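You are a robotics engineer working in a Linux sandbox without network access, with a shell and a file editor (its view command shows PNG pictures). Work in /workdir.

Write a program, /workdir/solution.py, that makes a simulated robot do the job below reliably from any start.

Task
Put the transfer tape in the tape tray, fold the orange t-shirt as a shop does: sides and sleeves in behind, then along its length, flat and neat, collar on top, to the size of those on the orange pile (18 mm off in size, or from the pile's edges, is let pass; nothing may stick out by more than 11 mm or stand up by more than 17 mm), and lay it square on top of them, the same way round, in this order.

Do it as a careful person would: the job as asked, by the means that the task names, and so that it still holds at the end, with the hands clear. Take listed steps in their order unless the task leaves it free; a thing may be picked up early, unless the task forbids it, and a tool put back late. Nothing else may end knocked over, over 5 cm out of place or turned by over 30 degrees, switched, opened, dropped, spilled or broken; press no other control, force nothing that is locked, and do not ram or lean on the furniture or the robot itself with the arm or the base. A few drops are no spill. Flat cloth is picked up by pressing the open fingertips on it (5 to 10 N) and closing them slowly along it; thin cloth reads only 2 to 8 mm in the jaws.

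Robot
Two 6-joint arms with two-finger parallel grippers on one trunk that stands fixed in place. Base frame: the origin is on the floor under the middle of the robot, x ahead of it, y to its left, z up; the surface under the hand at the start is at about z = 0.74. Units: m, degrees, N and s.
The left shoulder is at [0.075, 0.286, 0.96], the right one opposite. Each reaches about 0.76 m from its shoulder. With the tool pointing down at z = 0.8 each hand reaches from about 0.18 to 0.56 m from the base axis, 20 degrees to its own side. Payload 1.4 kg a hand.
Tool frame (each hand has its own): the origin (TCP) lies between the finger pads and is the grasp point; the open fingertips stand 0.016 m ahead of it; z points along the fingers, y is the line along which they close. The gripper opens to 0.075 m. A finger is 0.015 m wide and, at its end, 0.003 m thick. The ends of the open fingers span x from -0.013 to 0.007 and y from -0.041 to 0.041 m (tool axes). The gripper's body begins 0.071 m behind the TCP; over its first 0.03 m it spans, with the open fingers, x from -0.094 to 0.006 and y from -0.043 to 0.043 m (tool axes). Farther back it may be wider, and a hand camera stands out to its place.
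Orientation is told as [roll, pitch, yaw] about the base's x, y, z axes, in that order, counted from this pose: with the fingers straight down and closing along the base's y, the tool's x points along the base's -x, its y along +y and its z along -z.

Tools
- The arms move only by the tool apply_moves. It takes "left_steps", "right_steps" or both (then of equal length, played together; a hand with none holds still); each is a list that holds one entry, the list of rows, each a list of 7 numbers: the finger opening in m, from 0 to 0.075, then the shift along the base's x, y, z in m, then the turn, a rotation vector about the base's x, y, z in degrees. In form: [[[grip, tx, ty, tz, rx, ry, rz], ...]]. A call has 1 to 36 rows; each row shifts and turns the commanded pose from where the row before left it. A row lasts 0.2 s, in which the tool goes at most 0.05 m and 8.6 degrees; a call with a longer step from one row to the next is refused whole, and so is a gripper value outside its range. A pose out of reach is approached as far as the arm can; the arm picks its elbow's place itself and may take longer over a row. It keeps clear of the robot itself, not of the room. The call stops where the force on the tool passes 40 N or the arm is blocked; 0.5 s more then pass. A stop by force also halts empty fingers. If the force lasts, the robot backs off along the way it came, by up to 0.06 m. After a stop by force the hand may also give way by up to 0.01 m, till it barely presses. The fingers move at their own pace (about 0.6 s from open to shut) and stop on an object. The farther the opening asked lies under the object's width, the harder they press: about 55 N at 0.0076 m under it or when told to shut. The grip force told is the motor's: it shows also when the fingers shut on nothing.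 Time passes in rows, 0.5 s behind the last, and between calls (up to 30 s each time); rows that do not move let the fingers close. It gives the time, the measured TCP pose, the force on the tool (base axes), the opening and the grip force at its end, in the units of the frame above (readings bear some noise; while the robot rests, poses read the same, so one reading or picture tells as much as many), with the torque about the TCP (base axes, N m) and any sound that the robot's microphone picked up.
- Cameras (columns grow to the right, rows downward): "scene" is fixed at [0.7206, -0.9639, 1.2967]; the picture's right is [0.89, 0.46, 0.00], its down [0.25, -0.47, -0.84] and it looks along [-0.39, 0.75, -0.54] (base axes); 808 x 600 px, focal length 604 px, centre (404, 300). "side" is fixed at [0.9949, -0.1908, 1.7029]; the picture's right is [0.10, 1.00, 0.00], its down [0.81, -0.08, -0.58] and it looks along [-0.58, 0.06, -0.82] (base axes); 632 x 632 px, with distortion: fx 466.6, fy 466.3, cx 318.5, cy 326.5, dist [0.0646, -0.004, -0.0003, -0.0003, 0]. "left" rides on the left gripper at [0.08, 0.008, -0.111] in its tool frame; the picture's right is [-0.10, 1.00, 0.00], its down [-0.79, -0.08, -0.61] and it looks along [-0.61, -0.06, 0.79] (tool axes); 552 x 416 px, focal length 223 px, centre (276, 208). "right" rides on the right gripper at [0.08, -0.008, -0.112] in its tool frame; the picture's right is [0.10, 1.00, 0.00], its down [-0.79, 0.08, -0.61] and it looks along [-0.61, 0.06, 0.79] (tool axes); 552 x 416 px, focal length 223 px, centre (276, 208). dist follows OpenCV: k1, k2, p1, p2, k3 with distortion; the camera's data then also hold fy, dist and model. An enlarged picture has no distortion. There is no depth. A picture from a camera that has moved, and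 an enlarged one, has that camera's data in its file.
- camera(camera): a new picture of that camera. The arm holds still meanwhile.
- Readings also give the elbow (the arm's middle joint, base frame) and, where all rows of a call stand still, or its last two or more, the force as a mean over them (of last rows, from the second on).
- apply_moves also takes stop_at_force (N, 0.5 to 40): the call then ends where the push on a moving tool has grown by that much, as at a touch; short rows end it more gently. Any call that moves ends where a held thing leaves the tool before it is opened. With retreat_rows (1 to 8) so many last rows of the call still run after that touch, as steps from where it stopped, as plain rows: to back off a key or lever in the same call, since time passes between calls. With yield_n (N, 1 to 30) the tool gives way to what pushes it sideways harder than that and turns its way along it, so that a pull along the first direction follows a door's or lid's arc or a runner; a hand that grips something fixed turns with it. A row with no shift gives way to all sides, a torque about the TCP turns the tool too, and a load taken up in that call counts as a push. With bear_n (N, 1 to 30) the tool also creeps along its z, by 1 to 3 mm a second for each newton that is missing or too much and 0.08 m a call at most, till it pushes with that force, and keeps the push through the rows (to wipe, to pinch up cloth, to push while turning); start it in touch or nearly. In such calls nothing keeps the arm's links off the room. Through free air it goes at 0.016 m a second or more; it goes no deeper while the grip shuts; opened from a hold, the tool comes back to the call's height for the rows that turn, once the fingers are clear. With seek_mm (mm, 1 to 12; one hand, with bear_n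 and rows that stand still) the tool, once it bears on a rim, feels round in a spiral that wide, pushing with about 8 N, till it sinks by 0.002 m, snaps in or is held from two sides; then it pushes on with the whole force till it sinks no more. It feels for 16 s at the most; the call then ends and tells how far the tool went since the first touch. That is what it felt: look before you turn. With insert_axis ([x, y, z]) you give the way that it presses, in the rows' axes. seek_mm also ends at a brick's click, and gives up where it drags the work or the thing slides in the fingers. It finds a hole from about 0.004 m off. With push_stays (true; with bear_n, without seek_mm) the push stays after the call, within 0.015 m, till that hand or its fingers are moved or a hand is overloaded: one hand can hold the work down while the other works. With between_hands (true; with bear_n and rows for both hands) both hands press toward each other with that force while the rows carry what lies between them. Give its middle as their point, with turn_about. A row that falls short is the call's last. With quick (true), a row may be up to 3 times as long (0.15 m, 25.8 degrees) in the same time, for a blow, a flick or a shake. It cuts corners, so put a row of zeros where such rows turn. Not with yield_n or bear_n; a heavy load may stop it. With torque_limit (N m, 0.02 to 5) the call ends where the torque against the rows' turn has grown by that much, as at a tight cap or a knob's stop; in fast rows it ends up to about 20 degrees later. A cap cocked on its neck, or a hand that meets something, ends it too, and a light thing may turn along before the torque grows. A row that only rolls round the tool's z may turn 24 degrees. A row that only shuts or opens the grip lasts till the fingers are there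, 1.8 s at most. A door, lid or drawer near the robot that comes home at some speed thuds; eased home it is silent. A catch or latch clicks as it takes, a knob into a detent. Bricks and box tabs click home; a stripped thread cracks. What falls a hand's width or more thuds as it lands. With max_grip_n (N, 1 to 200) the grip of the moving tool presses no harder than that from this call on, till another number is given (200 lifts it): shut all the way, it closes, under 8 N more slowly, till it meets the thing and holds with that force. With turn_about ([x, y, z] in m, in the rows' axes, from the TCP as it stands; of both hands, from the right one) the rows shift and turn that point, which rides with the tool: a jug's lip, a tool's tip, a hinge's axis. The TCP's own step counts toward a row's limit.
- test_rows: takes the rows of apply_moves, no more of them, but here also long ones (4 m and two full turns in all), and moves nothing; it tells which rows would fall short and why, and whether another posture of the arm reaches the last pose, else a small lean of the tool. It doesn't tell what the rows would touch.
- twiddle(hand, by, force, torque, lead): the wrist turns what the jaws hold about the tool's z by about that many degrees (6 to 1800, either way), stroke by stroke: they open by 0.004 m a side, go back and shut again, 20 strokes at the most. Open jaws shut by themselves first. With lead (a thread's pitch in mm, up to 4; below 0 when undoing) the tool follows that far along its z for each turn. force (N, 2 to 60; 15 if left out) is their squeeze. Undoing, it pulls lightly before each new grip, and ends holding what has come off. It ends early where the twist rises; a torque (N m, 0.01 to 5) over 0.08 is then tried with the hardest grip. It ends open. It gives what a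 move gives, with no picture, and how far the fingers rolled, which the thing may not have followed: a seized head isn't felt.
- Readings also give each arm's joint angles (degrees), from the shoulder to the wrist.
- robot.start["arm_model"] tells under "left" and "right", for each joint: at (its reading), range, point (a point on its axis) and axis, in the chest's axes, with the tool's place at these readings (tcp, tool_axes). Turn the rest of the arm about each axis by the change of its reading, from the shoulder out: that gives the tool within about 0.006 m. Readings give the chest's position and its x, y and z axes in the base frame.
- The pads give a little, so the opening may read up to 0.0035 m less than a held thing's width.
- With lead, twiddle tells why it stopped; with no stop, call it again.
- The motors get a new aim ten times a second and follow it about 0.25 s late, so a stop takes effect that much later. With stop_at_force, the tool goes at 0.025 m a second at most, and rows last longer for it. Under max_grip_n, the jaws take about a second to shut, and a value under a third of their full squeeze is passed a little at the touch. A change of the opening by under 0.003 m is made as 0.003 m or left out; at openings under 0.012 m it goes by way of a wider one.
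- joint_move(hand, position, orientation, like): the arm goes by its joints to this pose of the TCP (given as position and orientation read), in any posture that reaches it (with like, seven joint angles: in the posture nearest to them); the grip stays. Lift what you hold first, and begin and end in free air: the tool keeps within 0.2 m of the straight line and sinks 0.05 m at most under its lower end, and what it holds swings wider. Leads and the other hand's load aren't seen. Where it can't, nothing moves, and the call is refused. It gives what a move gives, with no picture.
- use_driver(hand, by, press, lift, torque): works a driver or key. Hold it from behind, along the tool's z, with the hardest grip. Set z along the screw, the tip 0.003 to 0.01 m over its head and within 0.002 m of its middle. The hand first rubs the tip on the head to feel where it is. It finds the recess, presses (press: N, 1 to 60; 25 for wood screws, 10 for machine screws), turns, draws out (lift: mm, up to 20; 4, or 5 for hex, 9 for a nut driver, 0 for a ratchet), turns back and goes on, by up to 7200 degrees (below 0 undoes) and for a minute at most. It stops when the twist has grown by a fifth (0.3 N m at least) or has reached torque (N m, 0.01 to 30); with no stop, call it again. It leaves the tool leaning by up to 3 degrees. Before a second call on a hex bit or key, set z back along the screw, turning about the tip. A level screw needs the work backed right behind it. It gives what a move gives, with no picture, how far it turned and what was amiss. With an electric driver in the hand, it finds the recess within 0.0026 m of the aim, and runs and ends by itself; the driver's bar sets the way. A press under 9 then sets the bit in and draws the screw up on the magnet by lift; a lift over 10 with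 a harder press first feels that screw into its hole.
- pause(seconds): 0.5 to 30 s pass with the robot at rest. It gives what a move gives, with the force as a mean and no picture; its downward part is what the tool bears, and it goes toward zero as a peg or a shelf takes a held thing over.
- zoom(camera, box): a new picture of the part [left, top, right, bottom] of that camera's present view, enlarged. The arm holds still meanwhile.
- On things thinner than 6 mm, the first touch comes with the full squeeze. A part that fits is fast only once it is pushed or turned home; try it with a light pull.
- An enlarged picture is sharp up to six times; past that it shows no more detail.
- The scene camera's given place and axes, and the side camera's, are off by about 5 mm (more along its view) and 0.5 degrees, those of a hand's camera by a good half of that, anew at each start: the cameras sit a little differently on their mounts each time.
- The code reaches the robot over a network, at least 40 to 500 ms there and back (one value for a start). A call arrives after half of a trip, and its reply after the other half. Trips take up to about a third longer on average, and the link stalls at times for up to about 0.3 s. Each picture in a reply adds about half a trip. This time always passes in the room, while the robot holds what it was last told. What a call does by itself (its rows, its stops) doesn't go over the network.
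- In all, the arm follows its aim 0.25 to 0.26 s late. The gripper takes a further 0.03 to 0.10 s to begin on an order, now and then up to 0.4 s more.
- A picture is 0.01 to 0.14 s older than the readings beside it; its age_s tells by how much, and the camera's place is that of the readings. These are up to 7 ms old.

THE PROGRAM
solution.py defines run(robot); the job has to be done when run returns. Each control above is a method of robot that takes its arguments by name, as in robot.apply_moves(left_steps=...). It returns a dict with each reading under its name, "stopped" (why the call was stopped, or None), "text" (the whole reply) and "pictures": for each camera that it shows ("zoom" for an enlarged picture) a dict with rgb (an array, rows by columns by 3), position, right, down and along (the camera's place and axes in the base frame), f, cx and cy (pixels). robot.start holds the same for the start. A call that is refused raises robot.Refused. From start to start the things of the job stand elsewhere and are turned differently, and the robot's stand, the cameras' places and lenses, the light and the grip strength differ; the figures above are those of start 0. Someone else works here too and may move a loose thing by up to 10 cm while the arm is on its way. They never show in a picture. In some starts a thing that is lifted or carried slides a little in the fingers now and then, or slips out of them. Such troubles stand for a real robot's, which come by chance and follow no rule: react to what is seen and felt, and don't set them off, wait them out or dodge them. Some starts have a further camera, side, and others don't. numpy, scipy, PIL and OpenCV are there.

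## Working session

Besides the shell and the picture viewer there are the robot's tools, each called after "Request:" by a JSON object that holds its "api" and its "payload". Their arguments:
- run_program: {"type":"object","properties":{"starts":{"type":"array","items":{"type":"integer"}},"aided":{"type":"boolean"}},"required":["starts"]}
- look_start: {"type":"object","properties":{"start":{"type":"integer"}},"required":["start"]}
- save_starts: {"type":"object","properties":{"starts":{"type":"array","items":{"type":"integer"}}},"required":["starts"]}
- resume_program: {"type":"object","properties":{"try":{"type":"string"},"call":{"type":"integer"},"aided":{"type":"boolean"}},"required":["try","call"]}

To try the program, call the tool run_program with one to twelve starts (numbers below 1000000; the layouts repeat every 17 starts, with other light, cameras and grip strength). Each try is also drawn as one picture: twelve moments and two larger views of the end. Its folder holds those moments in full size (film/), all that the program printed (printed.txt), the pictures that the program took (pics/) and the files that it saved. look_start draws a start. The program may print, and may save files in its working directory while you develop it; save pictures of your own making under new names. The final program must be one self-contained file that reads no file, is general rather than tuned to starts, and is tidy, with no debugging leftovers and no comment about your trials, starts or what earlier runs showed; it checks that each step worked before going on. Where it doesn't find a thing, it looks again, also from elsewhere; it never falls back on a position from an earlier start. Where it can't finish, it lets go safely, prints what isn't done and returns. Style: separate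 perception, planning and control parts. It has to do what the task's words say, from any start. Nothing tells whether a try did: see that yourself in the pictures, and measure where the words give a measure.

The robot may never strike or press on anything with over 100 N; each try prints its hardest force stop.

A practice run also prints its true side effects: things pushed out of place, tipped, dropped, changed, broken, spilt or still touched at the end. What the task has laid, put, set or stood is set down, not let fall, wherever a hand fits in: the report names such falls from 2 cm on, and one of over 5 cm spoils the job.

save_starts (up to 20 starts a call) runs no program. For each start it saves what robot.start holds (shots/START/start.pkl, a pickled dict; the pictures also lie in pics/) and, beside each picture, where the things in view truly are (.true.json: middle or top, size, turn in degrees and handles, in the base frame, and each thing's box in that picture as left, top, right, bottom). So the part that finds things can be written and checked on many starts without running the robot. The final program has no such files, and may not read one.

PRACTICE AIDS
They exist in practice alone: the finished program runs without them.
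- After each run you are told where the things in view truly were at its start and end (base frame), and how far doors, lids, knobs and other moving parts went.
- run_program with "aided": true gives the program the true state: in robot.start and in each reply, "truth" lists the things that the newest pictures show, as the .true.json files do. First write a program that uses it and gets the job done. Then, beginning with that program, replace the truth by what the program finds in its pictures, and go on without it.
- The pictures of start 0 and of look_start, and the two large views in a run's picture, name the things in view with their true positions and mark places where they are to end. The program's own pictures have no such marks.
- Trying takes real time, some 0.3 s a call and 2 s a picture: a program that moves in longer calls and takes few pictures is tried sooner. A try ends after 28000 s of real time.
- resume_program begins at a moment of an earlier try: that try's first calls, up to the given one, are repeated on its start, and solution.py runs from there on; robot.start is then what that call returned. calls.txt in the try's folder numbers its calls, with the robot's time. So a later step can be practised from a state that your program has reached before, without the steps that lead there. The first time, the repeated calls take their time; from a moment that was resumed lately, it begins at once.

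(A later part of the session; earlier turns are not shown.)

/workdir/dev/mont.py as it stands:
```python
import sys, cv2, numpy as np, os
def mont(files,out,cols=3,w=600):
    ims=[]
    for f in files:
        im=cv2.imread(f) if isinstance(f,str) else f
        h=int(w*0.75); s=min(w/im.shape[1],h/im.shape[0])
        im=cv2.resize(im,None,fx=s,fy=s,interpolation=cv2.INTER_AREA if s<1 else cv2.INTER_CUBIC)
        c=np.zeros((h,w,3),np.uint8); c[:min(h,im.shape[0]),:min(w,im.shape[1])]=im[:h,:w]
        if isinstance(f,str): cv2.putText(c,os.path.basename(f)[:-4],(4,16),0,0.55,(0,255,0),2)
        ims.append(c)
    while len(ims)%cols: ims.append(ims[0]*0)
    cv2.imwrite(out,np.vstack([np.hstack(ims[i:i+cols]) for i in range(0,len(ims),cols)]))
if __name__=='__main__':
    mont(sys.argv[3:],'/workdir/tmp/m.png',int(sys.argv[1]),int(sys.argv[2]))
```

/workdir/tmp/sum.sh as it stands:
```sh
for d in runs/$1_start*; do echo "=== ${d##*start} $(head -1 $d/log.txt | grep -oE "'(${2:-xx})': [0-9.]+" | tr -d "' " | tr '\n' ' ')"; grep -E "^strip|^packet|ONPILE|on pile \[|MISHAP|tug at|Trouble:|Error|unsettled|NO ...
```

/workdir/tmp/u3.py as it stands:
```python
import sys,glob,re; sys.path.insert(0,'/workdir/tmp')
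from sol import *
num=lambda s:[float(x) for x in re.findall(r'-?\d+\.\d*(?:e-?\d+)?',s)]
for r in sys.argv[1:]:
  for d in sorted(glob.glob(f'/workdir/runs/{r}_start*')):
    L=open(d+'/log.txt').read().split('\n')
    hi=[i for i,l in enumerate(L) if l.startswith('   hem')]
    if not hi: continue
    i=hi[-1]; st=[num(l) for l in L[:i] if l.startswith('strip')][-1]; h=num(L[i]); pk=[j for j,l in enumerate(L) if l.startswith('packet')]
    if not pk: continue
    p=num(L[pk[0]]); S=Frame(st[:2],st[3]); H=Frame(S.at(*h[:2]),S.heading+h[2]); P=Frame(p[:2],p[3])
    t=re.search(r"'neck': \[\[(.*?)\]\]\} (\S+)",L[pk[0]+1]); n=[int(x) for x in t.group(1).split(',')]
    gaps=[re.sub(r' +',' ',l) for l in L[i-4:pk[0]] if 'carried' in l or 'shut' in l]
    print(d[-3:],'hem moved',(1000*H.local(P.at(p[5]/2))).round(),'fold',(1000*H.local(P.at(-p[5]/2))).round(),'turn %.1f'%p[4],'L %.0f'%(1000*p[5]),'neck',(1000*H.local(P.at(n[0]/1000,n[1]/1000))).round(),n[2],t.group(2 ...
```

Request:
{"api": "run_program", "payload": {"starts": [348,349,350,351,352,353,354,355,356,357,360,361], "aided": true}}

```text
start 348: the program ran to its end; ended at 451 s after 320 calls; force stops 0; side effects: none; picture: runs/043_start348/film.png
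truly, at the start (base frame, m): transfer tape middle [0.534, -0.359, 0.75], turned -86.0 degrees; tape tray top [0.55, 0.5, 0.744], turned -90.0 degrees; orange t-shirt middle [0.475, 0.08, 0.742], its own corners (two of the hem, then the upper outer ends) [[0.741, -0.094, 0.742], [0.728, 0.27, 0.743], [0.339, 0.35, 0.743], [0.357, -0.199, 0.743]], the middle of its top edge [0.251, 0.072, 0.742], 100% lying open; folded orange t-shirt middle [0.322, -0.356, 0.771], turned -84.0 degrees; folded orange t-shirt middle [0.324, -0.36, 0.75], turned -86.0 degrees; tape tray middle [0.55, 0.5, 0.754], turned -90.0 degrees
truly, at the end (base frame, m): transfer tape middle [0.546, 0.501, 0.754], turned 23.0 degrees; tape tray top [0.55, 0.5, 0.744], turned -90.0 degrees; orange t-shirt middle [0.305, -0.359, 0.793], its own corners (two of the hem, then the upper outer ends) [[0.432, -0.323, 0.798], [0.436, -0.375, 0.794], [0.28, -0.368, 0.786], [0.305, -0.41, 0.795]], the middle of its top edge [0.417, -0.357, 0.79], 27% lying open; folded orange t-shirt middle [0.322, -0.356, 0.771], turned -84.0 degrees; folded orange t-shirt middle [0.324, -0.36, 0.75], turned -86.0 degrees; tape tray middle [0.55, 0.5, 0.754], turned -90.0 degrees
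truly, parts that move: blue mailer tuck flap turns from 90 (shut) to 0 (open) degrees: -0 at the start, -0 to -0 on the way, -0 at the end

start 349: the program ran to its end; ended at 635 s after 493 calls; force stops 0; side effects: none; picture: runs/043_start349/film.png
truly, at the start (base frame, m): transfer tape middle [0.56, -0.242, 0.75], turned 8.0 degrees; tape tray top [0.5, 0.5, 0.744], turned -90.0 degrees; orange t-shirt middle [0.417, 0.114, 0.742], its own corners (two of the hem, then the upper outer ends) [[0.688, -0.051, 0.742], [0.665, 0.313, 0.743], [0.273, 0.38, 0.743], [0.308, -0.167, 0.743]], the middle of its top edge [0.193, 0.1, 0.742], 100% lying open; folded orange t-shirt middle [0.347, -0.329, 0.771], turned -95.0 degrees; folded orange t-shirt middle [0.344, -0.342, 0.75], turned -98.0 degrees; tape tray middle [0.5, 0.5, 0.754], turned -90.0 degrees
truly, at the end (base frame, m): transfer tape middle [0.496, 0.499, 0.754], turned 105.0 degrees; tape tray top [0.5, 0.5, 0.744], turned -90.0 degrees; orange t-shirt middle [0.321, -0.311, 0.79], its own corners (two of the hem, then the upper outer ends) [[0.472, -0.324, 0.79], [0.458, -0.371, 0.795], [0.351, -0.267, 0.79], [0.334, -0.358, 0.795]], the middle of its top edge [0.41, -0.269, 0.792], 30% lying open; folded orange t-shirt middle [0.348, -0.333, 0.771], turned -92.0 degrees; folded orange t-shirt middle [0.344, -0.343, 0.75], turned -97.0 degrees; tape tray middle [0.5, 0.5, 0.754], turned -90.0 degrees

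start 350: the program ran to its end; ended at 557 s after 372 calls; force stops 0; side effects: none; picture: runs/043_start350/film.png
truly, at the start (base frame, m): transfer tape middle [0.537, -0.424, 0.75], turned -27.0 degrees; tape tray top [0.5, 0.4, 0.744], turned -90.0 degrees; orange t-shirt middle [0.416, 0.002, 0.742], its own corners (two of the hem, then the upper outer ends) [[0.653, -0.209, 0.742], [0.695, 0.153, 0.743], [0.322, 0.289, 0.743], [0.259, -0.256, 0.743]], the middle of its top edge [0.194, 0.028, 0.742], 100% lying open; folded orange t-shirt middle [0.291, -0.441, 0.771], turned -93.0 degrees; folded orange t-shirt middle [0.289, -0.453, 0.75], turned -96.0 degrees; tape tray middle [0.5, 0.4, 0.754], turned -90.0 degrees
truly, at the end (base frame, m): transfer tape middle [0.497, 0.399, 0.754], turned 80.0 degrees; tape tray top [0.5, 0.4, 0.744], turned -90.0 degrees; orange t-shirt middle [0.273, -0.445, 0.792], its own corners (two of the hem, then the upper outer ends) [[0.406, -0.447, 0.79], [0.394, -0.49, 0.793], [0.283, -0.39, 0.79], [0.265, -0.499, 0.795]], the middle of its top edge [0.385, -0.466, 0.789], 26% lying open; folded orange t-shirt middle [0.291, -0.441, 0.771], turned -93.0 degrees; folded orange t-shirt middle [0.289, -0.453, 0.75], turned -96.0 degrees; tape tray middle [0.5, 0.4, 0.754], turned -90.0 degrees

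start 351: the program ran to its end; ended at 460 s after 329 calls; force stops 0; side effects: camp tee is still touched; picture: runs/043_start351/film.png
truly, at the start (base frame, m): transfer tape middle [0.533, -0.294, 0.75], turned 25.0 degrees; tape tray top [0.5, 0.5, 0.744], turned -90.0 degrees; orange t-shirt middle [0.422, 0.114, 0.742], its own corners (two of the hem, then the upper outer ends) [[0.7, -0.04, 0.742], [0.661, 0.323, 0.743], [0.267, 0.373, 0.743], [0.325, -0.172, 0.743]], the middle of its top edge [0.199, 0.09, 0.742], 100% lying open; folded orange t-shirt middle [0.288, -0.376, 0.771], turned -90.0 degrees; folded orange t-shirt middle [0.285, -0.384, 0.75], turned -92.0 degrees
truly, at the end (base frame, m): transfer tape middle [0.489, 0.496, 0.754], turned 132.0 degrees; tape tray top [0.5, 0.5, 0.744], turned -90.0 degrees; orange t-shirt middle [0.262, -0.381, 0.793], its own corners (two of the hem, then the upper outer ends) [[0.398, -0.346, 0.799], [0.397, -0.403, 0.796], [0.255, -0.361, 0.795], [0.226, -0.412, 0.795]], the middle of its top edge [0.369, -0.391, 0.792], 29% lying open; folded orange t-shirt middle [0.288, -0.376, 0.771], turned -90.0 degrees; folded orange t-shirt middle [0.285, -0.384, 0.75], turned -92.0 degrees; tape tray middle [0.5, 0.5, 0.754], turned -90.0 degrees

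start 352: the program ran to its end; ended at 573 s after 330 calls; force stops 0; side effects: none; picture: runs/043_start352/film.png
truly, at the start (base frame, m): transfer tape middle [0.655, -0.387, 0.75], turned 60.0 degrees; tape tray top [0.55, 0.35, 0.744], turned -90.0 degrees; orange t-shirt middle [0.466, -0.048, 0.742], its own corners (two of the hem, then the upper outer ends) [[0.723, -0.234, 0.742], [0.728, 0.13, 0.743], [0.344, 0.228, 0.743], [0.335, -0.32, 0.743]], the middle of its top edge [0.242, -0.044, 0.742], 100% lying open; folded orange t-shirt middle [0.41, -0.479, 0.771], turned -91.0 degrees; folded orange t-shirt middle [0.408, -0.489, 0.75], turned -93.0 degrees
truly, at the end (base frame, m): transfer tape middle [0.547, 0.349, 0.754], turned 152.0 degrees; tape tray top [0.55, 0.35, 0.744], turned -90.0 degrees; orange t-shirt middle [0.399, -0.476, 0.792], its own corners (two of the hem, then the upper outer ends) [[0.532, -0.456, 0.797], [0.525, -0.51, 0.796], [0.403, -0.447, 0.795], [0.408, -0.533, 0.795]], the middle of its top edge [0.505, -0.486, 0.788], 27% lying open; folded orange t-shirt middle [0.409, -0.48, 0.771], turned -91.0 degrees; folded orange t-shirt middle [0.408, -0.489, 0.75], turned -93.0 degrees; tape tray middle [0.55, 0.35, 0.754], turned -90.0 degrees

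start 353: the program ran to its end; ended at 425 s after 295 calls; force stops 0; side effects: none; picture: runs/043_start353/film.png
truly, at the start (base frame, m): transfer tape middle [0.59, -0.311, 0.75], turned -2.0 degrees; tape tray top [0.55, 0.35, 0.744], turned -90.0 degrees; orange t-shirt middle [0.43, -0.042, 0.742], its own corners (two of the hem, then the upper outer ends) [[0.7, -0.209, 0.742], [0.679, 0.155, 0.743], [0.288, 0.225, 0.743], [0.319, -0.323, 0.743]], the middle of its top edge [0.206, -0.054, 0.742], 100% lying open; folded orange t-shirt middle [0.406, -0.517, 0.771], turned -87.0 degrees; folded orange t-shirt middle [0.405, -0.524, 0.75], turned -90.0 degrees
truly, at the end (base frame, m): transfer tape middle [0.547, 0.349, 0.754], turned 85.0 degrees; tape tray top [0.55, 0.35, 0.744], turned -90.0 degrees; orange t-shirt middle [0.381, -0.522, 0.793], its own corners (two of the hem, then the upper outer ends) [[0.522, -0.486, 0.798], [0.513, -0.533, 0.794], [0.362, -0.481, 0.79], [0.371, -0.584, 0.796]], the middle of its top edge [0.482, -0.526, 0.791], 27% lying open; folded orange t-shirt middle [0.406, -0.517, 0.771], turned -87.0 degrees; folded orange t-shirt middle [0.405, -0.524, 0.75], turned -90.0 degrees; tape tray middle [0.55, 0.35, 0.754], turned -90.0 degrees

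start 354: the program ran to its end; ended at 492 s after 333 calls; force stops 0; side effects: none; picture: runs/043_start354/film.png
truly, at the start (base frame, m): transfer tape middle [0.665, -0.256, 0.75], turned 87.0 degrees; tape tray top [0.5, 0.5, 0.744], turned -90.0 degrees; orange t-shirt middle [0.412, 0.091, 0.742], its own corners (two of the hem, then the upper outer ends) [[0.681, -0.076, 0.742], [0.661, 0.288, 0.743], [0.27, 0.358, 0.743], [0.301, -0.19, 0.743]], the middle of its top edge [0.188, 0.079, 0.742], 100% lying open; folded orange t-shirt middle [0.313, -0.324, 0.771], turned -67.0 degrees; folded orange t-shirt middle [0.315, -0.329, 0.75], turned -70.0 degrees; tape tray middle [0.5, 0.5, 0.754], turned -90.0 degrees
truly, at the end (base frame, m): transfer tape middle [0.49, 0.495, 0.754], turned -172.0 degrees; tape tray top [0.5, 0.5, 0.744], turned -90.0 degrees; orange t-shirt middle [0.302, -0.33, 0.793], its own corners (two of the hem, then the upper outer ends) [[0.404, -0.254, 0.791], [0.427, -0.299, 0.797], [0.287, -0.29, 0.79], [0.336, -0.368, 0.795]], the middle of its top edge [0.403, -0.281, 0.787], 27% lying open; folded orange t-shirt middle [0.313, -0.324, 0.771], turned -67.0 degrees; folded orange t-shirt middle [0.315, -0.329, 0.75], turned -70.0 degrees; tape tray middle [0.5, 0.5, 0.754], turned -90.0 degrees
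truly, parts that move: blue mailer tuck flap turns from 90 (shut) to 0 (open) degrees: -0 at the start, -0 to -0 on the way, -0 at the end

start 355: the program ran to its end; ended at 602 s after 441 calls; force stops 0; side effects: none; picture: runs/043_start355/film.png
truly, at the start (base frame, m): transfer tape middle [0.636, -0.384, 0.75], turned 175.0 degrees; tape tray top [0.55, 0.35, 0.744], turned -90.0 degrees; orange t-shirt middle [0.456, -0.03, 0.742], its own corners (two of the hem, then the upper outer ends) [[0.703, -0.228, 0.742], [0.727, 0.136, 0.743], [0.347, 0.253, 0.742], [0.312, -0.295, 0.743]], the middle of its top edge [0.232, -0.015, 0.742], 100% lying open; folded orange t-shirt middle [0.402, -0.482, 0.771], turned -102.0 degrees; folded orange t-shirt middle [0.399, -0.494, 0.75], turned -104.0 degrees; tape tray middle [0.55, 0.35, 0.754], turned -90.0 degrees
truly, at the end (base frame, m): transfer tape middle [0.549, 0.348, 0.754], turned -99.0 degrees; tape tray top [0.55, 0.35, 0.744], turned -90.0 degrees; orange t-shirt middle [0.38, -0.481, 0.792], its own corners (two of the hem, then the upper outer ends) [[0.532, -0.499, 0.795], [0.509, -0.561, 0.794], [0.376, -0.45, 0.796], [0.377, -0.532, 0.795]], the middle of its top edge [0.471, -0.508, 0.789], 30% lying open; folded orange t-shirt middle [0.402, -0.482, 0.771], turned -102.0 degrees; folded orange t-shirt middle [0.399, -0.494, 0.75], turned -104.0 degrees; tape tray middle [0.55, 0.35, 0.754], turned -90.0 degrees
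truly, parts that move: blue mailer tuck flap turns from 90 (shut) to 0 (open) degrees: -0 at the start, -0 to -0 on the way, -0 at the end

start 356: the program ran to its end; ended at 526 s after 331 calls; force stops 0; side effects: none; picture: runs/043_start356/film.png
truly, at the start (base frame, m): transfer tape middle [0.552, -0.37, 0.75], turned -41.0 degrees; tape tray top [0.5, 0.35, 0.744], turned -90.0 degrees; orange t-shirt middle [0.429, -0.032, 0.742], its own corners (two of the hem, then the upper outer ends) [[0.687, -0.217, 0.742], [0.69, 0.148, 0.743], [0.305, 0.244, 0.743], [0.3, -0.305, 0.743]], the middle of its top edge [0.205, -0.03, 0.742], 100% lying open; folded orange t-shirt middle [0.287, -0.458, 0.771], turned -101.0 degrees; folded orange t-shirt middle [0.283, -0.471, 0.75], turned -104.0 degrees; tape tray middle [0.5, 0.35, 0.754], turned -90.0 degrees
truly, at the end (base frame, m): transfer tape middle [0.489, 0.35, 0.754], turned 46.0 degrees; tape tray top [0.5, 0.35, 0.744], turned -90.0 degrees; orange t-shirt middle [0.274, -0.461, 0.793], its own corners (two of the hem, then the upper outer ends) [[0.414, -0.47, 0.796], [0.404, -0.52, 0.792], [0.26, -0.435, 0.79], [0.229, -0.469, 0.799]], the middle of its top edge [0.376, -0.475, 0.791], 29% lying open; folded orange t-shirt middle [0.287, -0.458, 0.771], turned -101.0 degrees; folded orange t-shirt middle [0.283, -0.471, 0.75], turned -104.0 degrees; tape tray middle [0.5, 0.35, 0.754], turned -90.0 degrees

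start 357: the program ran to its end; ended at 465 s after 317 calls; force stops 0; side effects: none; picture: runs/043_start357/film.png
truly, at the start (base frame, m): transfer tape middle [0.602, -0.542, 0.75], turned -166.0 degrees; tape tray top [0.5, 0.3, 0.744], turned -90.0 degrees; orange t-shirt middle [0.42, -0.09, 0.742], its own corners (two of the hem, then the upper outer ends) [[0.691, -0.255, 0.742], [0.667, 0.109, 0.743], [0.276, 0.176, 0.743], [0.311, -0.372, 0.743]], the middle of its top edge [0.196, -0.104, 0.742], 100% lying open; folded orange t-shirt middle [0.277, -0.566, 0.771], turned -91.0 degrees; tape tray middle [0.5, 0.3, 0.754], turned -90.0 degrees; folded orange t-shirt middle [0.275, -0.576, 0.75], turned -94.0 degrees
truly, at the end (base frame, m): transfer tape middle [0.494, 0.297, 0.754], turned -64.0 degrees; orange t-shirt middle [0.24, -0.57, 0.792], its own corners (two of the hem, then the upper outer ends) [[0.389, -0.555, 0.79], [0.384, -0.6, 0.798], [0.229, -0.57, 0.788], [0.217, -0.625, 0.796]], the middle of its top edge [0.339, -0.588, 0.791], 28% lying open; tape tray middle [0.5, 0.3, 0.754], turned -90.0 degrees; folded orange t-shirt middle [0.277, -0.567, 0.771], turned -91.0 degrees; folded orange t-shirt middle [0.275, -0.576, 0.75], turned -94.0 degrees

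start 360: the program ran to its end; ended at 653 s after 372 calls; force stops 0; side effects: none; picture: runs/043_start360/film.png
truly, at the start (base frame, m): transfer tape middle [0.529, -0.421, 0.75], turned -23.0 degrees; tape tray top [0.5, 0.45, 0.744], turned -90.0 degrees; orange t-shirt middle [0.429, 0.049, 0.742], its own corners (two of the hem, then the upper outer ends) [[0.678, -0.147, 0.742], [0.698, 0.217, 0.743], [0.318, 0.331, 0.743], [0.287, -0.217, 0.743]], the middle of its top edge [0.205, 0.062, 0.742], 100% lying open; folded orange t-shirt middle [0.318, -0.399, 0.771], turned -82.0 degrees; folded orange t-shirt middle [0.32, -0.402, 0.75], turned -85.0 degrees; tape tray middle [0.5, 0.45, 0.754], turned -90.0 degrees
truly, at the end (base frame, m): transfer tape middle [0.494, 0.449, 0.754], turned 89.0 degrees; tape tray top [0.5, 0.45, 0.744], turned -90.0 degrees; orange t-shirt middle [0.3, -0.405, 0.792], its own corners (two of the hem, then the upper outer ends) [[0.427, -0.351, 0.797], [0.437, -0.408, 0.795], [0.299, -0.354, 0.791], [0.308, -0.467, 0.795]], the middle of its top edge [0.408, -0.408, 0.791], 28% lying open; folded orange t-shirt middle [0.318, -0.399, 0.771], turned -82.0 degrees; folded orange t-shirt middle [0.32, -0.402, 0.75], turned -85.0 degrees; tape tray middle [0.5, 0.45, 0.754], turned -90.0 degrees
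truly, parts that move: blue mailer tuck flap turns from 90 (shut) to 0 (open) degrees: -0 at the start, -0 to -0 on the way, -0 at the end

start 361: the program ran to its end; ended at 493 s after 362 calls; force stops 0; side effects: none; picture: runs/043_start361/film.png
truly, at the start (base frame, m): transfer tape middle [0.505, -0.285, 0.75], turned -176.0 degrees; tape tray top [0.55, 0.35, 0.744], turned -90.0 degrees; orange t-shirt middle [0.415, -0.042, 0.742], its own corners (two of the hem, then the upper outer ends) [[0.678, -0.219, 0.742], [0.671, 0.145, 0.743], [0.283, 0.229, 0.743], [0.294, -0.319, 0.743]], the middle of its top edge [0.191, -0.047, 0.742], 100% lying open; tape tray middle [0.55, 0.35, 0.754], turned -90.0 degrees
truly, at the end (base frame, m): transfer tape middle [0.543, 0.347, 0.754], turned -106.0 degrees; tape tray top [0.55, 0.35, 0.744], turned -90.0 degrees; orange t-shirt middle [0.335, -0.541, 0.792], its own corners (two of the hem, then the upper outer ends) [[0.469, -0.516, 0.796], [0.466, -0.569, 0.796], [0.344, -0.501, 0.796], [0.346, -0.607, 0.795]], the middle of its top edge [0.438, -0.565, 0.794], 27% lying open; folded orange t-shirt middle [0.359, -0.536, 0.771], turned -88.0 degrees; folded orange t-shirt middle [0.357, -0.544, 0.75], turned -91.0 degrees; tape tray middle [0.55, 0.35, 0.754], turned -90.0 degrees
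```

```bash
cd /workdir; bash tmp/sum.sh 043 "sleeve|short|high" | cut -c1-420; python3 tmp/u3.py 043 | cut -c1-100; grep -h PAT runs/043_start*/log.txt | awk '{printf "%s ", $4; if (NR%3==0) printf "| "}'
```

```text
=== 348 sleeve:0 short:0.045 high:0.026 
S0.1958|S0.1953|P[0.2401 0.2138]t1.7|P[0.243 0.2097]t0.5|on pile [ 1.7 -7.2 -1.5]
   mid [1, -4] 0.5 ADCB [[-115, -103], [117, -99], [116, 94], [-114, 90]] neck [97, -21] 0.814
tug3 [[0, 0], [0, 0], [1, 3], [-4, 4]]|on pile [-1.1 0.2 -4.4]
   mid [-2, 1] -0.9 ADCB [[-120, -93], [114, -99], [116, 96], [-118, 100]] neck [94, -11] 0.814
|   mid [-2, 1] -0.9 ADCB [[-120, -93], [114, -99], [116, 96], [-118, 100]] neck [94, -11] 0.814
=== 349 sleeve:0.024 short:0.055 high:0.026 
 MISHAP the cloth cannot be pinched up|S0.1943|S0.1935|P[0.2416 0.2111]t1.8|P[0.2392 0.2006]t2.0|on pile [ 3.6 -10.6 -10.4]
   mid [0, -10] -2.4 ADCB [[-122, -100], [112, -109], [124, 81], [-115, 89]] neck [95, -24] 0.817
tug3 [[0, 0], [0, 0], [3, 7], [-13, 2]]|on pile [ -1.2 -4.6 -10.6]
   mid [-2, -6] -3.4 ADCB [[-125, -94], [111, -109], [124, 81], [-117, 96]] neck [91, -4] 0.817
tug2 [[0, 0], [0, 0], [2, 8], [-7, -3]]|on pile [ 5.1 -0.3 -11.1]
   mid [5, -2] -3.6 ADCB [[-119, -89], [118, -103], [128, 82], [-108, 101]] neck [98, 0] 0.816
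tug3 [[0, 0], [1, 0], [0, 0], [-13, -6]]|on pile [ 3.5 1.7 -12.3]
   mid [4, 0] -4.1 ADCB [[-120, -85], [117, -103], [128, 82], [-112, 105]] neck [96, 9] 0.817
tug3 [[0, 0], [3, 0], [0, 0], [-14, -6]]|on pile [ 1. 6.7 -12.7]
   mid [1, 2] -3.9 ADCB [[-122, -83], [115, -100], [129, 85], [-120, 108]] neck [89, 20] 0.819
tug3 [[0, 0], [6, -5], [0, 0], [-16, -8]]|on pile [ 0.3 7.4 -13.5]
   mid [-1, 3] -4.2 ADCB [[-124, -81], [114, -100], [128, 84], [-122, 110]] neck [80, 34] 0.818
tug3 [[0, 0], [7, -5], [0, 0], [-17, -8]]|on pile [ -2.4 9.1 -16.1]
   mid [-3, 7] -5.3 ADCB [[-127, -78], [112, -101], [128, 84], [-124, 121]] neck [72, 47] 0.817
tug3 [[0, 0], [11, -5], [0, 0], [-17, -9]]|on pile [ -2.6 8.8 -13.3]
   mid [-6, 9] -4.9 ADCB [[-129, -75], [111, -98], [127, 87], [-133, 122]] neck [64, 60] 0.815
tug3 [[0, 0], [9, -6], [0, 0], [-15, -8]]|on pile [-1.8 6.5 -9.7]
   mid [-7, 8] -4.9 ADCB [[-129, -75], [110, -99], [128, 87], [-135, 120]] neck [60, 66] 0.814
|   mid [-7, 9] -4.9 ADCB [[-129, -75], [109, -98], [128, 87], [-135, 120]] neck [60, 66] 0.814
=== 350 sleeve:0.029 short:0.045 high:0.031 
 unsettled [-0.1 0.2 -1.7] [-2.2 -2.2 -5.4]| MISHAP the cloth cannot be pinched up|S0.1926|S0.1916|P[0.2415 0.2159]t1.9|P[0.2405 0.2133]t2.5|on pile [ 1.6 -4.3 -5.3]
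   mid [2, -9] -3.4 ADCB [[-114, -100], [106, -111], [125, 81], [-107, 95]] neck [100, -26] 0.817
tug3 [[0, 0], [0, 0], [1, 4], [-6, 0]]|on pile [ 0. -0.4 -7.7]
   mid [0, -5] -4.5 ADCB [[-120, -93], [106, -110], [124, 82], [-108, 101]] neck [97, -18] 0.816
tug0 [[1, -4], [0, 0], [1, 3], [-3, -2]]|on pile [-3.5 -2.5 -6.6]
   mid [-3, -8] -4.0 ADCB [[-126, -98], [104, -111], [122, 80], [-113, 97]] neck [95, -20] 0.814
|   mid [-3, -8] -4.0 ADCB [[-126, -98], [104, -111], [122, 80], [-113, 97]] neck [95, -20] 0.814
=== 351 sleeve:0 short:0.055 high:0.031 
S0.2002|S0.1959|P[0.2418 0.2264]t3.2|P[0.2418 0.2293]t-0.9|on pile [-2.9 9.5 18.2]
   mid [-3, 9] 8.3 ADCB [[-111, -113], [123, -66], [100, 126], [-126, 89]] neck [84, 11] 0.821
tug1 [[-12, 6], [4, -15], [0, 0], [0, 0]]|on pile [ 8.3 4.3 15.2]
   mid [7, 2] 7.6 ADCB [[-100, -119], [134, -77], [114, 118], [-120, 86]] neck [99, 2] 0.819
tug0 [[-19, 8], [1, -3], [0, 0], [0, 0]]|on pile [-5.7 0. -2.8]
   mid [-7, -2] 2.5 ADCB [[-129, -111], [114, -90], [111, 104], [-124, 89]] neck [81, -16] 0.82
|   mid [-6, -1] 2.1 ADCB [[-129, -111], [114, -90], [111, 104], [-122, 92]] neck [81, -15] 0.819
=== 352 sleeve:0.024 short:0.045 high:0.026 
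 unsettled [-2.4 0.1 -5.8]|S0.2003|S0.1962|P[0.2353 0.2252]t1.3|P[0.234 0.2193]t1.1| unsettled [ 6.4 -0.7 3.8]|on pile [10.3 -5.4 -2.4]
   mid [7, 2] -0.8 ADCB [[-116, -95], [123, -94], [125, 98], [-103, 97]] neck [100, -15] 0.817
tug3 [[-3, 0], [0, 0], [0, 0], [-10, 4]]|on pile [ 6. -0.2 -2.7]
   mid [5, 6] -1.6 ADCB [[-118, -86], [122, -94], [126, 100], [-110, 105]] neck [96, -4] 0.814
|   mid [5, 6] -1.7 ADCB [[-119, -86], [122, -94], [126, 100], [-110, 105]] neck [96, -4] 0.813
=== 353 sleeve:0.029 short:0.055 high:0.026 
S0.1923|S0.1912|P[0.2463 0.2048]t3.1|P[0.2456 0.2001]t0.6|on pile [ 1. -1.1 5.1]
   mid [-4, -2] 1.5 ADCB [[-123, -100], [114, -92], [117, 100], [-124, 85]] neck [75, -13] 0.824
|   mid [-4, -2] 1.5 ADCB [[-124, -100], [114, -92], [117, 100], [-125, 85]] neck [75, -13] 0.82
=== 354 sleeve:0 short:0.045 high:0.031 
 MISHAP the cloth cannot be pinched up|S0.1991|S0.1961|P[0.2405 0.2227]t-0.0|P[0.2434 0.2225]t-2.4|on pile [-3. 7.1 5.5]
   mid [-1, 4] 6.5 ADCB [[-105, -107], [121, -78], [102, 114], [-124, 87]] neck [95, 7] 0.818
tug1 [[-3, -1], [3, -8], [0, 0], [0, 0]]|on pile [-1. 4.5 3.3]
   mid [1, 1] 5.6 ADCB [[-103, -109], [123, -83], [106, 108], [-121, 88]] neck [100, 4] 0.817
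|   mid [1, 1] 5.6 ADCB [[-103, -109], [123, -83], [106, 108], [-121, 88]] neck [100, 4] 0.817
=== 355 sleeve:0.024 short:0.055 high:0.031 
S0.2010|S0.1988|P[0.2461 0.2178]t-0.5|P[0.2476 0.2156]t1.6|on pile [ 2.5 -15.1 -16.1]
   mid [5, -12] -5.8 ADCB [[-127, -99], [113, -118], [131, 74], [-98, 95]] neck [80, -47] 0.818
tug3 [[0, 0], [0, 0], [6, 10], [-20, 2]]|on pile [ -1.9 -6.2 -12.9]
   mid [-1, -10] -5.5 ADCB [[-132, -92], [112, -119], [131, 75], [-115, 96]] neck [76, -31] 0.814
tug3 [[0, 0], [0, 0], [5, 8], [-12, -5]]|on pile [ -3.7 -3. -11.6]
   mid [-1, -8] -6.7 ADCB [[-133, -90], [110, -120], [131, 75], [-111, 104]] neck [72, -21] 0.816
tug2 [[1, -5], [0, 0], [5, 7], [-6, -3]]|on pile [ 7.7 -0.7 -20.3]
   mid [10, -2] -8.8 ADCB [[-125, -80], [116, -118], [142, 78], [-92, 113]] neck [84, -22] 0.815
tug3 [[1, -5], [0, 0], [1, 2], [-21, -7]]|on pile [ 3.4 2.9 -14.2]
   mid [5, 0] -7.1 ADCB [[-128, -81], [116, -116], [138, 83], [-107, 114]] neck [76, -5] 0.816
tug0 [[2, -10], [0, 0], [0, 1], [-8, -3]]|on pile [ 0.8 -0.7 -9.7]
   mid [2, -4] -5.5 ADCB [[-130, -90], [117, -115], [135, 83], [-113, 107]] neck [73, -11] 0.814
|   mid [2, -4] -5.5 ADCB [[-130, -90], [117, -115], [135, 83], [-113, 107]] neck [73, -11] 0.814
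=== 356 sleeve:0.029 short:0.045 high:0.026 
S0.1994|S0.1965|P[0.2486 0.2251]t-2.0|P[0.2444 0.2189]t5.9|on pile [ 9.8 -10.5 -8.7]
   mid [10, -9] -0.2 ADCB [[-109, -108], [127, -105], [129, 87], [-105, 88]] neck [100, -23] 0.818
tug3 [[0, 0], [0, 0], [1, 1], [-17, 5]]|on pile [ 5.6 -2.4 -2.5]
   mid [7, -9] 0.6 ADCB [[-110, -107], [127, -104], [129, 88], [-117, 87]] neck [91, 0] 0.814
|   mid [7, -9] 0.6 ADCB [[-110, -107], [127, -104], [129, 88], [-117, 87]] neck [91, 0] 0.814
=== 357 sleeve:0 short:0.055 high:0.026 
S0.1949|S0.1928|P[0.2503 0.2128]t-2.0|P[0.2481 0.2079]t1.1|on pile [ 9.6 5.6 12.6]
   mid [3, 6] 3.2 ADCB [[-118, -98], [131, -81], [121, 109], [-121, 92]] neck [81, -7] 0.816
tug0 [[-18, 6], [1, -3], [0, 0], [0, 0]]|on pile [-6.1 -1.2 -2.7]
   mid [-11, -2] -1.2 ADCB [[-136, -96], [109, -100], [114, 93], [-130, 96]] neck [62, -20] 0.814
|   mid [-11, -2] -1.2 ADCB [[-136, -96], [109, -100], [114, 93], [-130, 96]] neck [62, -20] 0.814
=== 360 sleeve:0 short:0.045 high:0.026 
 MISHAP the cloth cannot be pinched up| unsettled [-0.3 0. -0.7] [-1.3 -1.6 -6.5]|S0.1965|S0.1924|P[0.2409 0.2089]t3.5|P[0.2392 0.2053]t0.0|on pile [0.4 2.9 9.3]
   mid [-2, 4] 4.8 ADCB [[-116, -102], [121, -80], [111, 113], [-125, 84]] neck [93, -7] 0.818
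tug0 [[-7, 5], [1, -5], [0, 0], [0, 0]]|on pile [0.8 5.5 5.5]
   mid [-3, 3] 4.1 ADCB [[-116, -100], [119, -83], [111, 111], [-125, 84]] neck [90, -13] 0.818
tug1 [[-5, 0], [1, -6], [0, 0], [0, 0]]|on pile [2.3 4.5 7. ]
   mid [-1, 2] 4.2 ADCB [[-114, -101], [120, -85], [111, 111], [-123, 84]] neck [97, -13] 0.817
tug0 [[-7, 2], [1, -5], [0, 0], [0, 0]]|on pile [0. 3. 4.]
   mid [-3, 2] 3.7 ADCB [[-117, -101], [119, -86], [111, 110], [-124, 85]] neck [88, -21] 0.818
|   mid [-3, 2] 3.7 ADCB [[-117, -101], [119, -86], [111, 110], [-124, 85]] neck [88, -21] 0.817
=== 361 sleeve:0.024 short:0.055 high:0.026 
 MISHAP the cloth cannot be pinched up|S0.1940|S0.1921| MISHAP the cloth cannot be pinched up|S0.1939|P[0.2439 0.2093]t1.7|P[0.2417 0.2043]t0.2|on pile [9.7 4.2 7.5]
   mid [4, 4] 2.0 ADCB [[-113, -98], [125, -87], [121, 108], [-115, 95]] neck [92, -20] 0.816
tug0 [[-14, 2], [0, 0], [0, 0], [0, 0]]|on pile [-2.5 -0.9 -4.3]
   mid [-7, 1] -2.0 ADCB [[-132, -92], [109, -99], [116, 95], [-120, 99]] neck [78, -32] 0.815
|   mid [-7, 1] -1.9 ADCB [[-132, -92], [109, -98], [116, 95], [-120, 99]] neck [78, -32] 0.815
348 hem moved [0. 2.] fold [-240.   -5.] turn 1.7 L 240 neck [-61. -19.] 31 0.793  [ 6.6 -6.6 7.1] [
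349 hem moved [-2. -2.] fold [-243.  -10.] turn 1.8 L 242 neck [-23.  -5.] 6 0.778  [ 6.7 -7. 7.4] [
350 hem moved [ 2. -2.] fold [-240.  -10.] turn 2.0 L 242 neck [-19.  -7.] 7 0.788  [ 9. -8.9 6.3] [
351 hem moved [3. 0.] fold [-239.  -13.] turn 3.3 L 242 neck [-29.  -8.] 6 0.786  [ 5.8 -6.4 6.5] [0
352 hem moved [3. 4.] fold [-232.   -1.] turn 1.3 L 235 neck [-20.  -8.] 6 0.781  [ 4.9 -5.8 6.6] [0
353 hem moved [4. 1.] fold [-242.  -12.] turn 3.1 L 246 neck [-40. -10.] 6 0.784  [ 6.6 -8.3 5.3] [0
354 hem moved [11. -3.] fold [-229.   -3.] turn -0.0 L 240 neck [-7. -7.] 6 0.78  [ 8.7 -7.1 6.9] [2
355 hem moved [ 2. -0.] fold [-244.    2.] turn -0.5 L 246 neck [-38. -19.] 6 0.781  [ 4.9 -6.6 8.4]
356 hem moved [ 1. -5.] fold [-248.    4.] turn -2.0 L 249 neck [-26.  -6.] 6 0.781  [ 3.9 -5.3 7.7]
357 hem moved [3. 2.] fold [-247.   11.] turn -2.1 L 250 neck [-38.  -4.] 6 0.777  [ 5.5 -6.7 6. ] [
360 hem moved [1. 2.] fold [-240.  -13.] turn 3.6 L 241 neck [-25. -17.] 6 0.78  [ 5.3 -6.8 6.3] [0.
361 hem moved [4. 3.] fold [-240.   -5.] turn 1.7 L 244 neck [-82. -27.] 36 0.797  [ 5.7 -8.6 9.2] [
0.814 0.814 0.814 | 0.814 0.814 0.814 | 0.814 0.814 0.814 | 0.819 0.819 0.819 | 0.813 0.813 0.813 | 0.82 0.82 0.82 | 0.817 0.817 0.817 | 0.814 0.814 0.814 | 0.814 0.814 0.814 | 0.814 0.814 0.814 | 0.817 0.817 0.817 | 0.815 0.815 0.815 | 
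```

```bash
cd /workdir; sed -i "s/vs\[-3:\]/[v for v in vs if v.call<=cp.get('square_on_pile',9999)][-3:]/" tmp/u2.py; python3 tmp/u2.py 043 348 349 350 351 352 353
```

```text
(no output)
```

View /workdir/tmp/m.png

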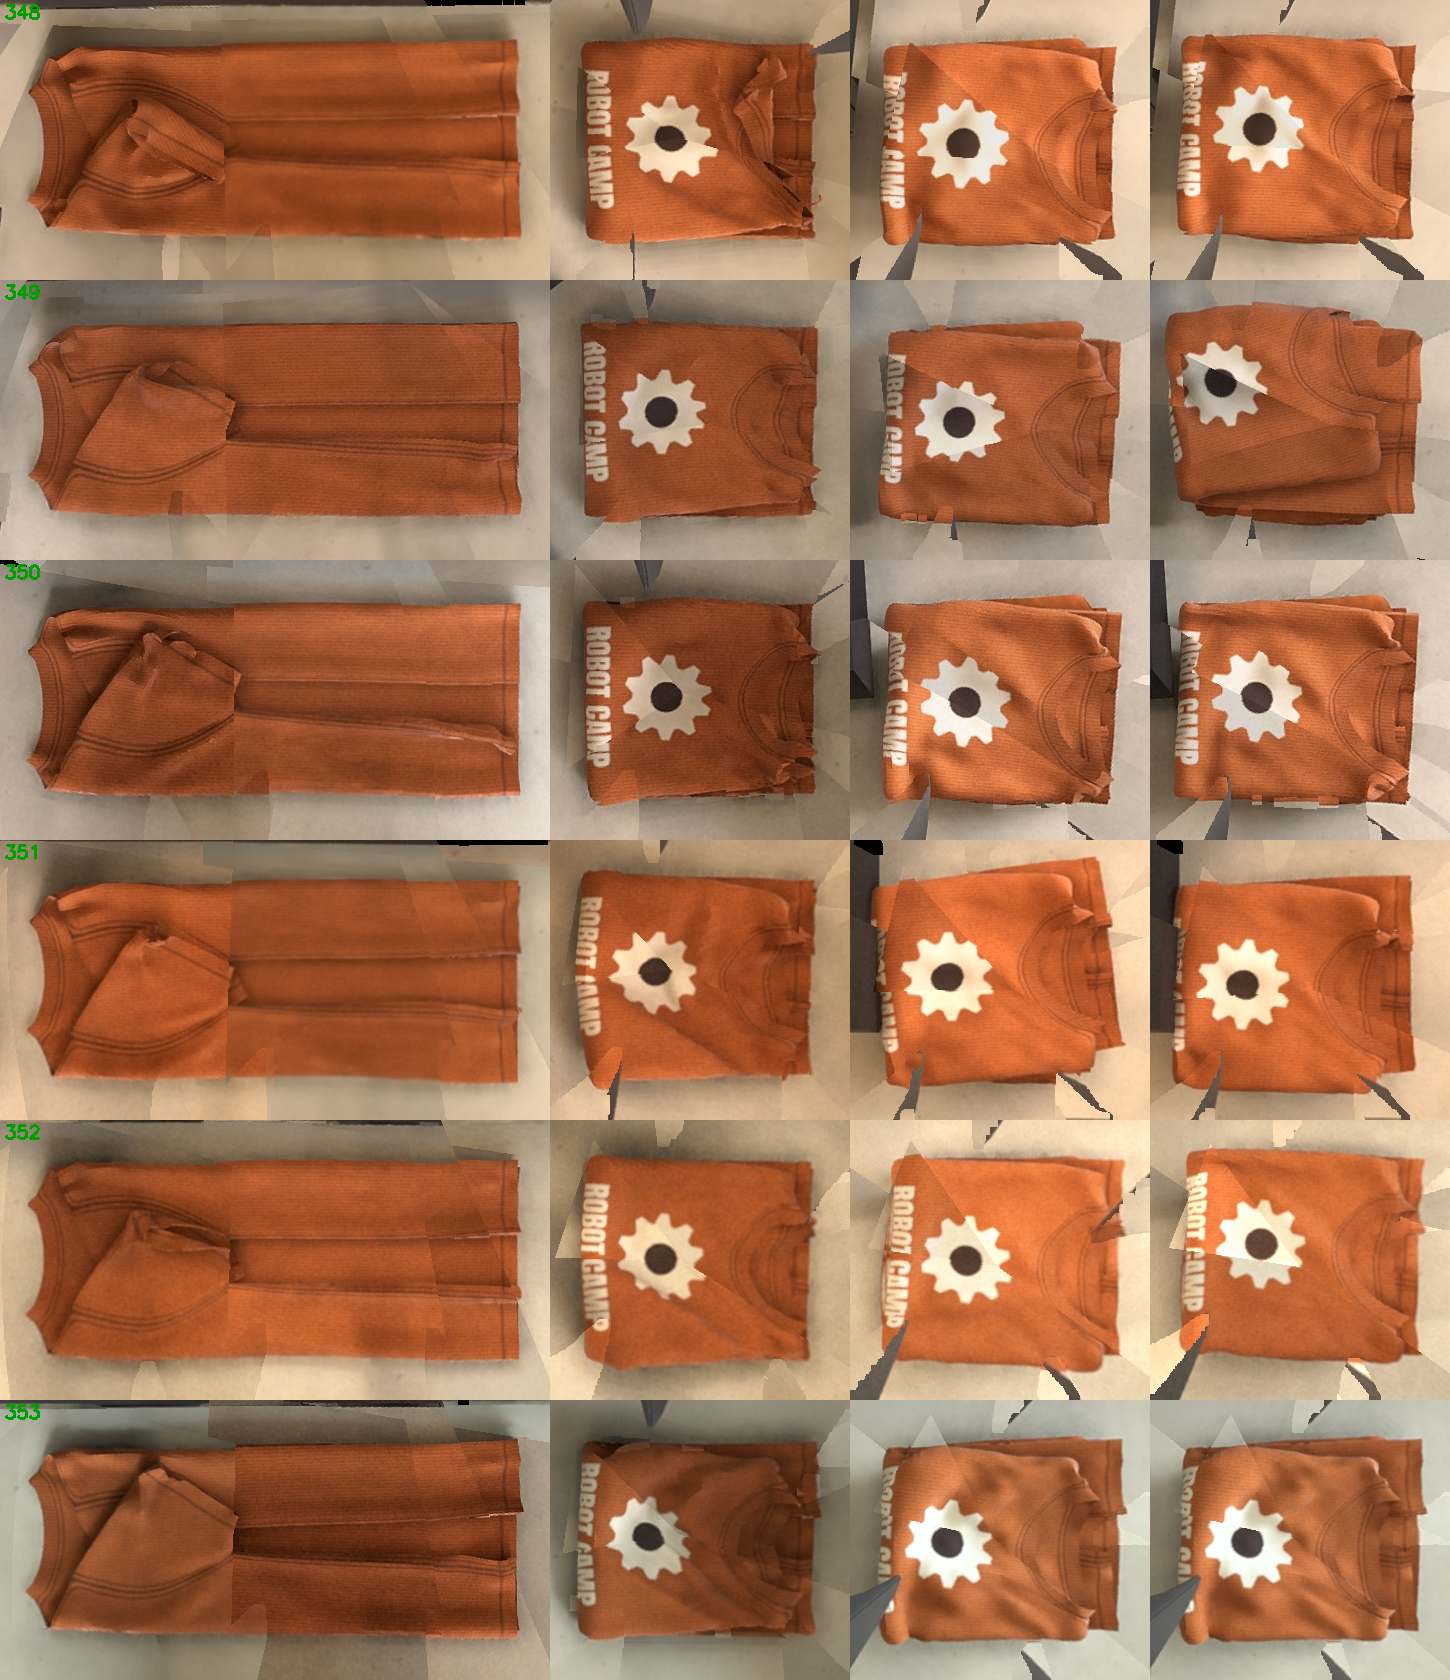

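```bash
cd /workdir; python3 dev/mont.py 3 660 $(for s in 348 350 351 352 353 354 355 356 357 360 361; do ls runs/043_start$s/s*_pat.jpg; done); cp tmp/m.png tmp/m0.png; grep -B1 -A0 -E "MISHAP" runs/043_start*/log.txt | grep -v "^--" | cut -c10-150; grep -A4 "tug at" runs/043_start*/log.txt | grep -E "lift" | sed -E 's/.*start([0-9]+).*\[(0\.[0-9]+)\]/\1:\2/' | tr '\n' ' '; tail -12 runs/043_start351/log.txt | cut -c1-200
```

```text
start349/log.txt-   lift [-3.   2.4 10.9] [-3.4 -1.8  4.7] [0.0022, 0.0012]
start349/log.txt:   MISHAP the cloth cannot be pinched up
start350/log.txt-   lift [-3.9  2.7 10.2] [-4.5 -3.6  3.8] [0.0023, 0.0]
start350/log.txt:   MISHAP the cloth cannot be pinched up
start354/log.txt-   lift [-3.8  1.2 11.2] [-3.3 -2.2  6.9] [0.003, 0.0]
start354/log.txt:   MISHAP the cloth cannot be pinched up
start360/log.txt-   lift [-3.6  1.8 10.2] [-3.4 -1.   5.3] [0.0024, 0.001]
start360/log.txt:   MISHAP the cloth cannot be pinched up
start361/log.txt-   lift [-2.8  1.  11.2] [-2.5 -2.   7.1] [0.0024, 0.0]
start361/log.txt:   MISHAP the cloth cannot be pinched up
start361/log.txt-   lift [ 0.6  2.5 13.9] [-2.2  1.2 13.6] [0.0019, 0.0029]
start361/log.txt:   MISHAP the cloth cannot be pinched up
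   ONPILE mid [-7, -2] 2.5 ADCB [[-129, -111], [114, -90], [111, 104], [-124, 89]] neck [81, -16] 0.82 pile seen [-4, -2] 0.3
== CHECKPOINT square_on_pile call 294 t=414 rt=1525
   over [-1.3 -0.7 10. ]
   bear [-1.5 -0.7 -1.2]
PAT -0.085 0.0 0.819
   over [-0.5  0.1  9.8]
   bear [-0.4  0.1 -1.1]
PAT -0.03 0 0.819
   over [-0.  -0.6 11.4]
   bear [-0.2 -0.9 -2.7]
PAT 0.03 0 0.819
   ONPILE mid [-6, -1] 2.1 ADCB [[-129, -111], [114, -90], [111, 104], [-122, 92]] neck [81, -15] 0.819 pile seen [-4, -2] 0.3
```

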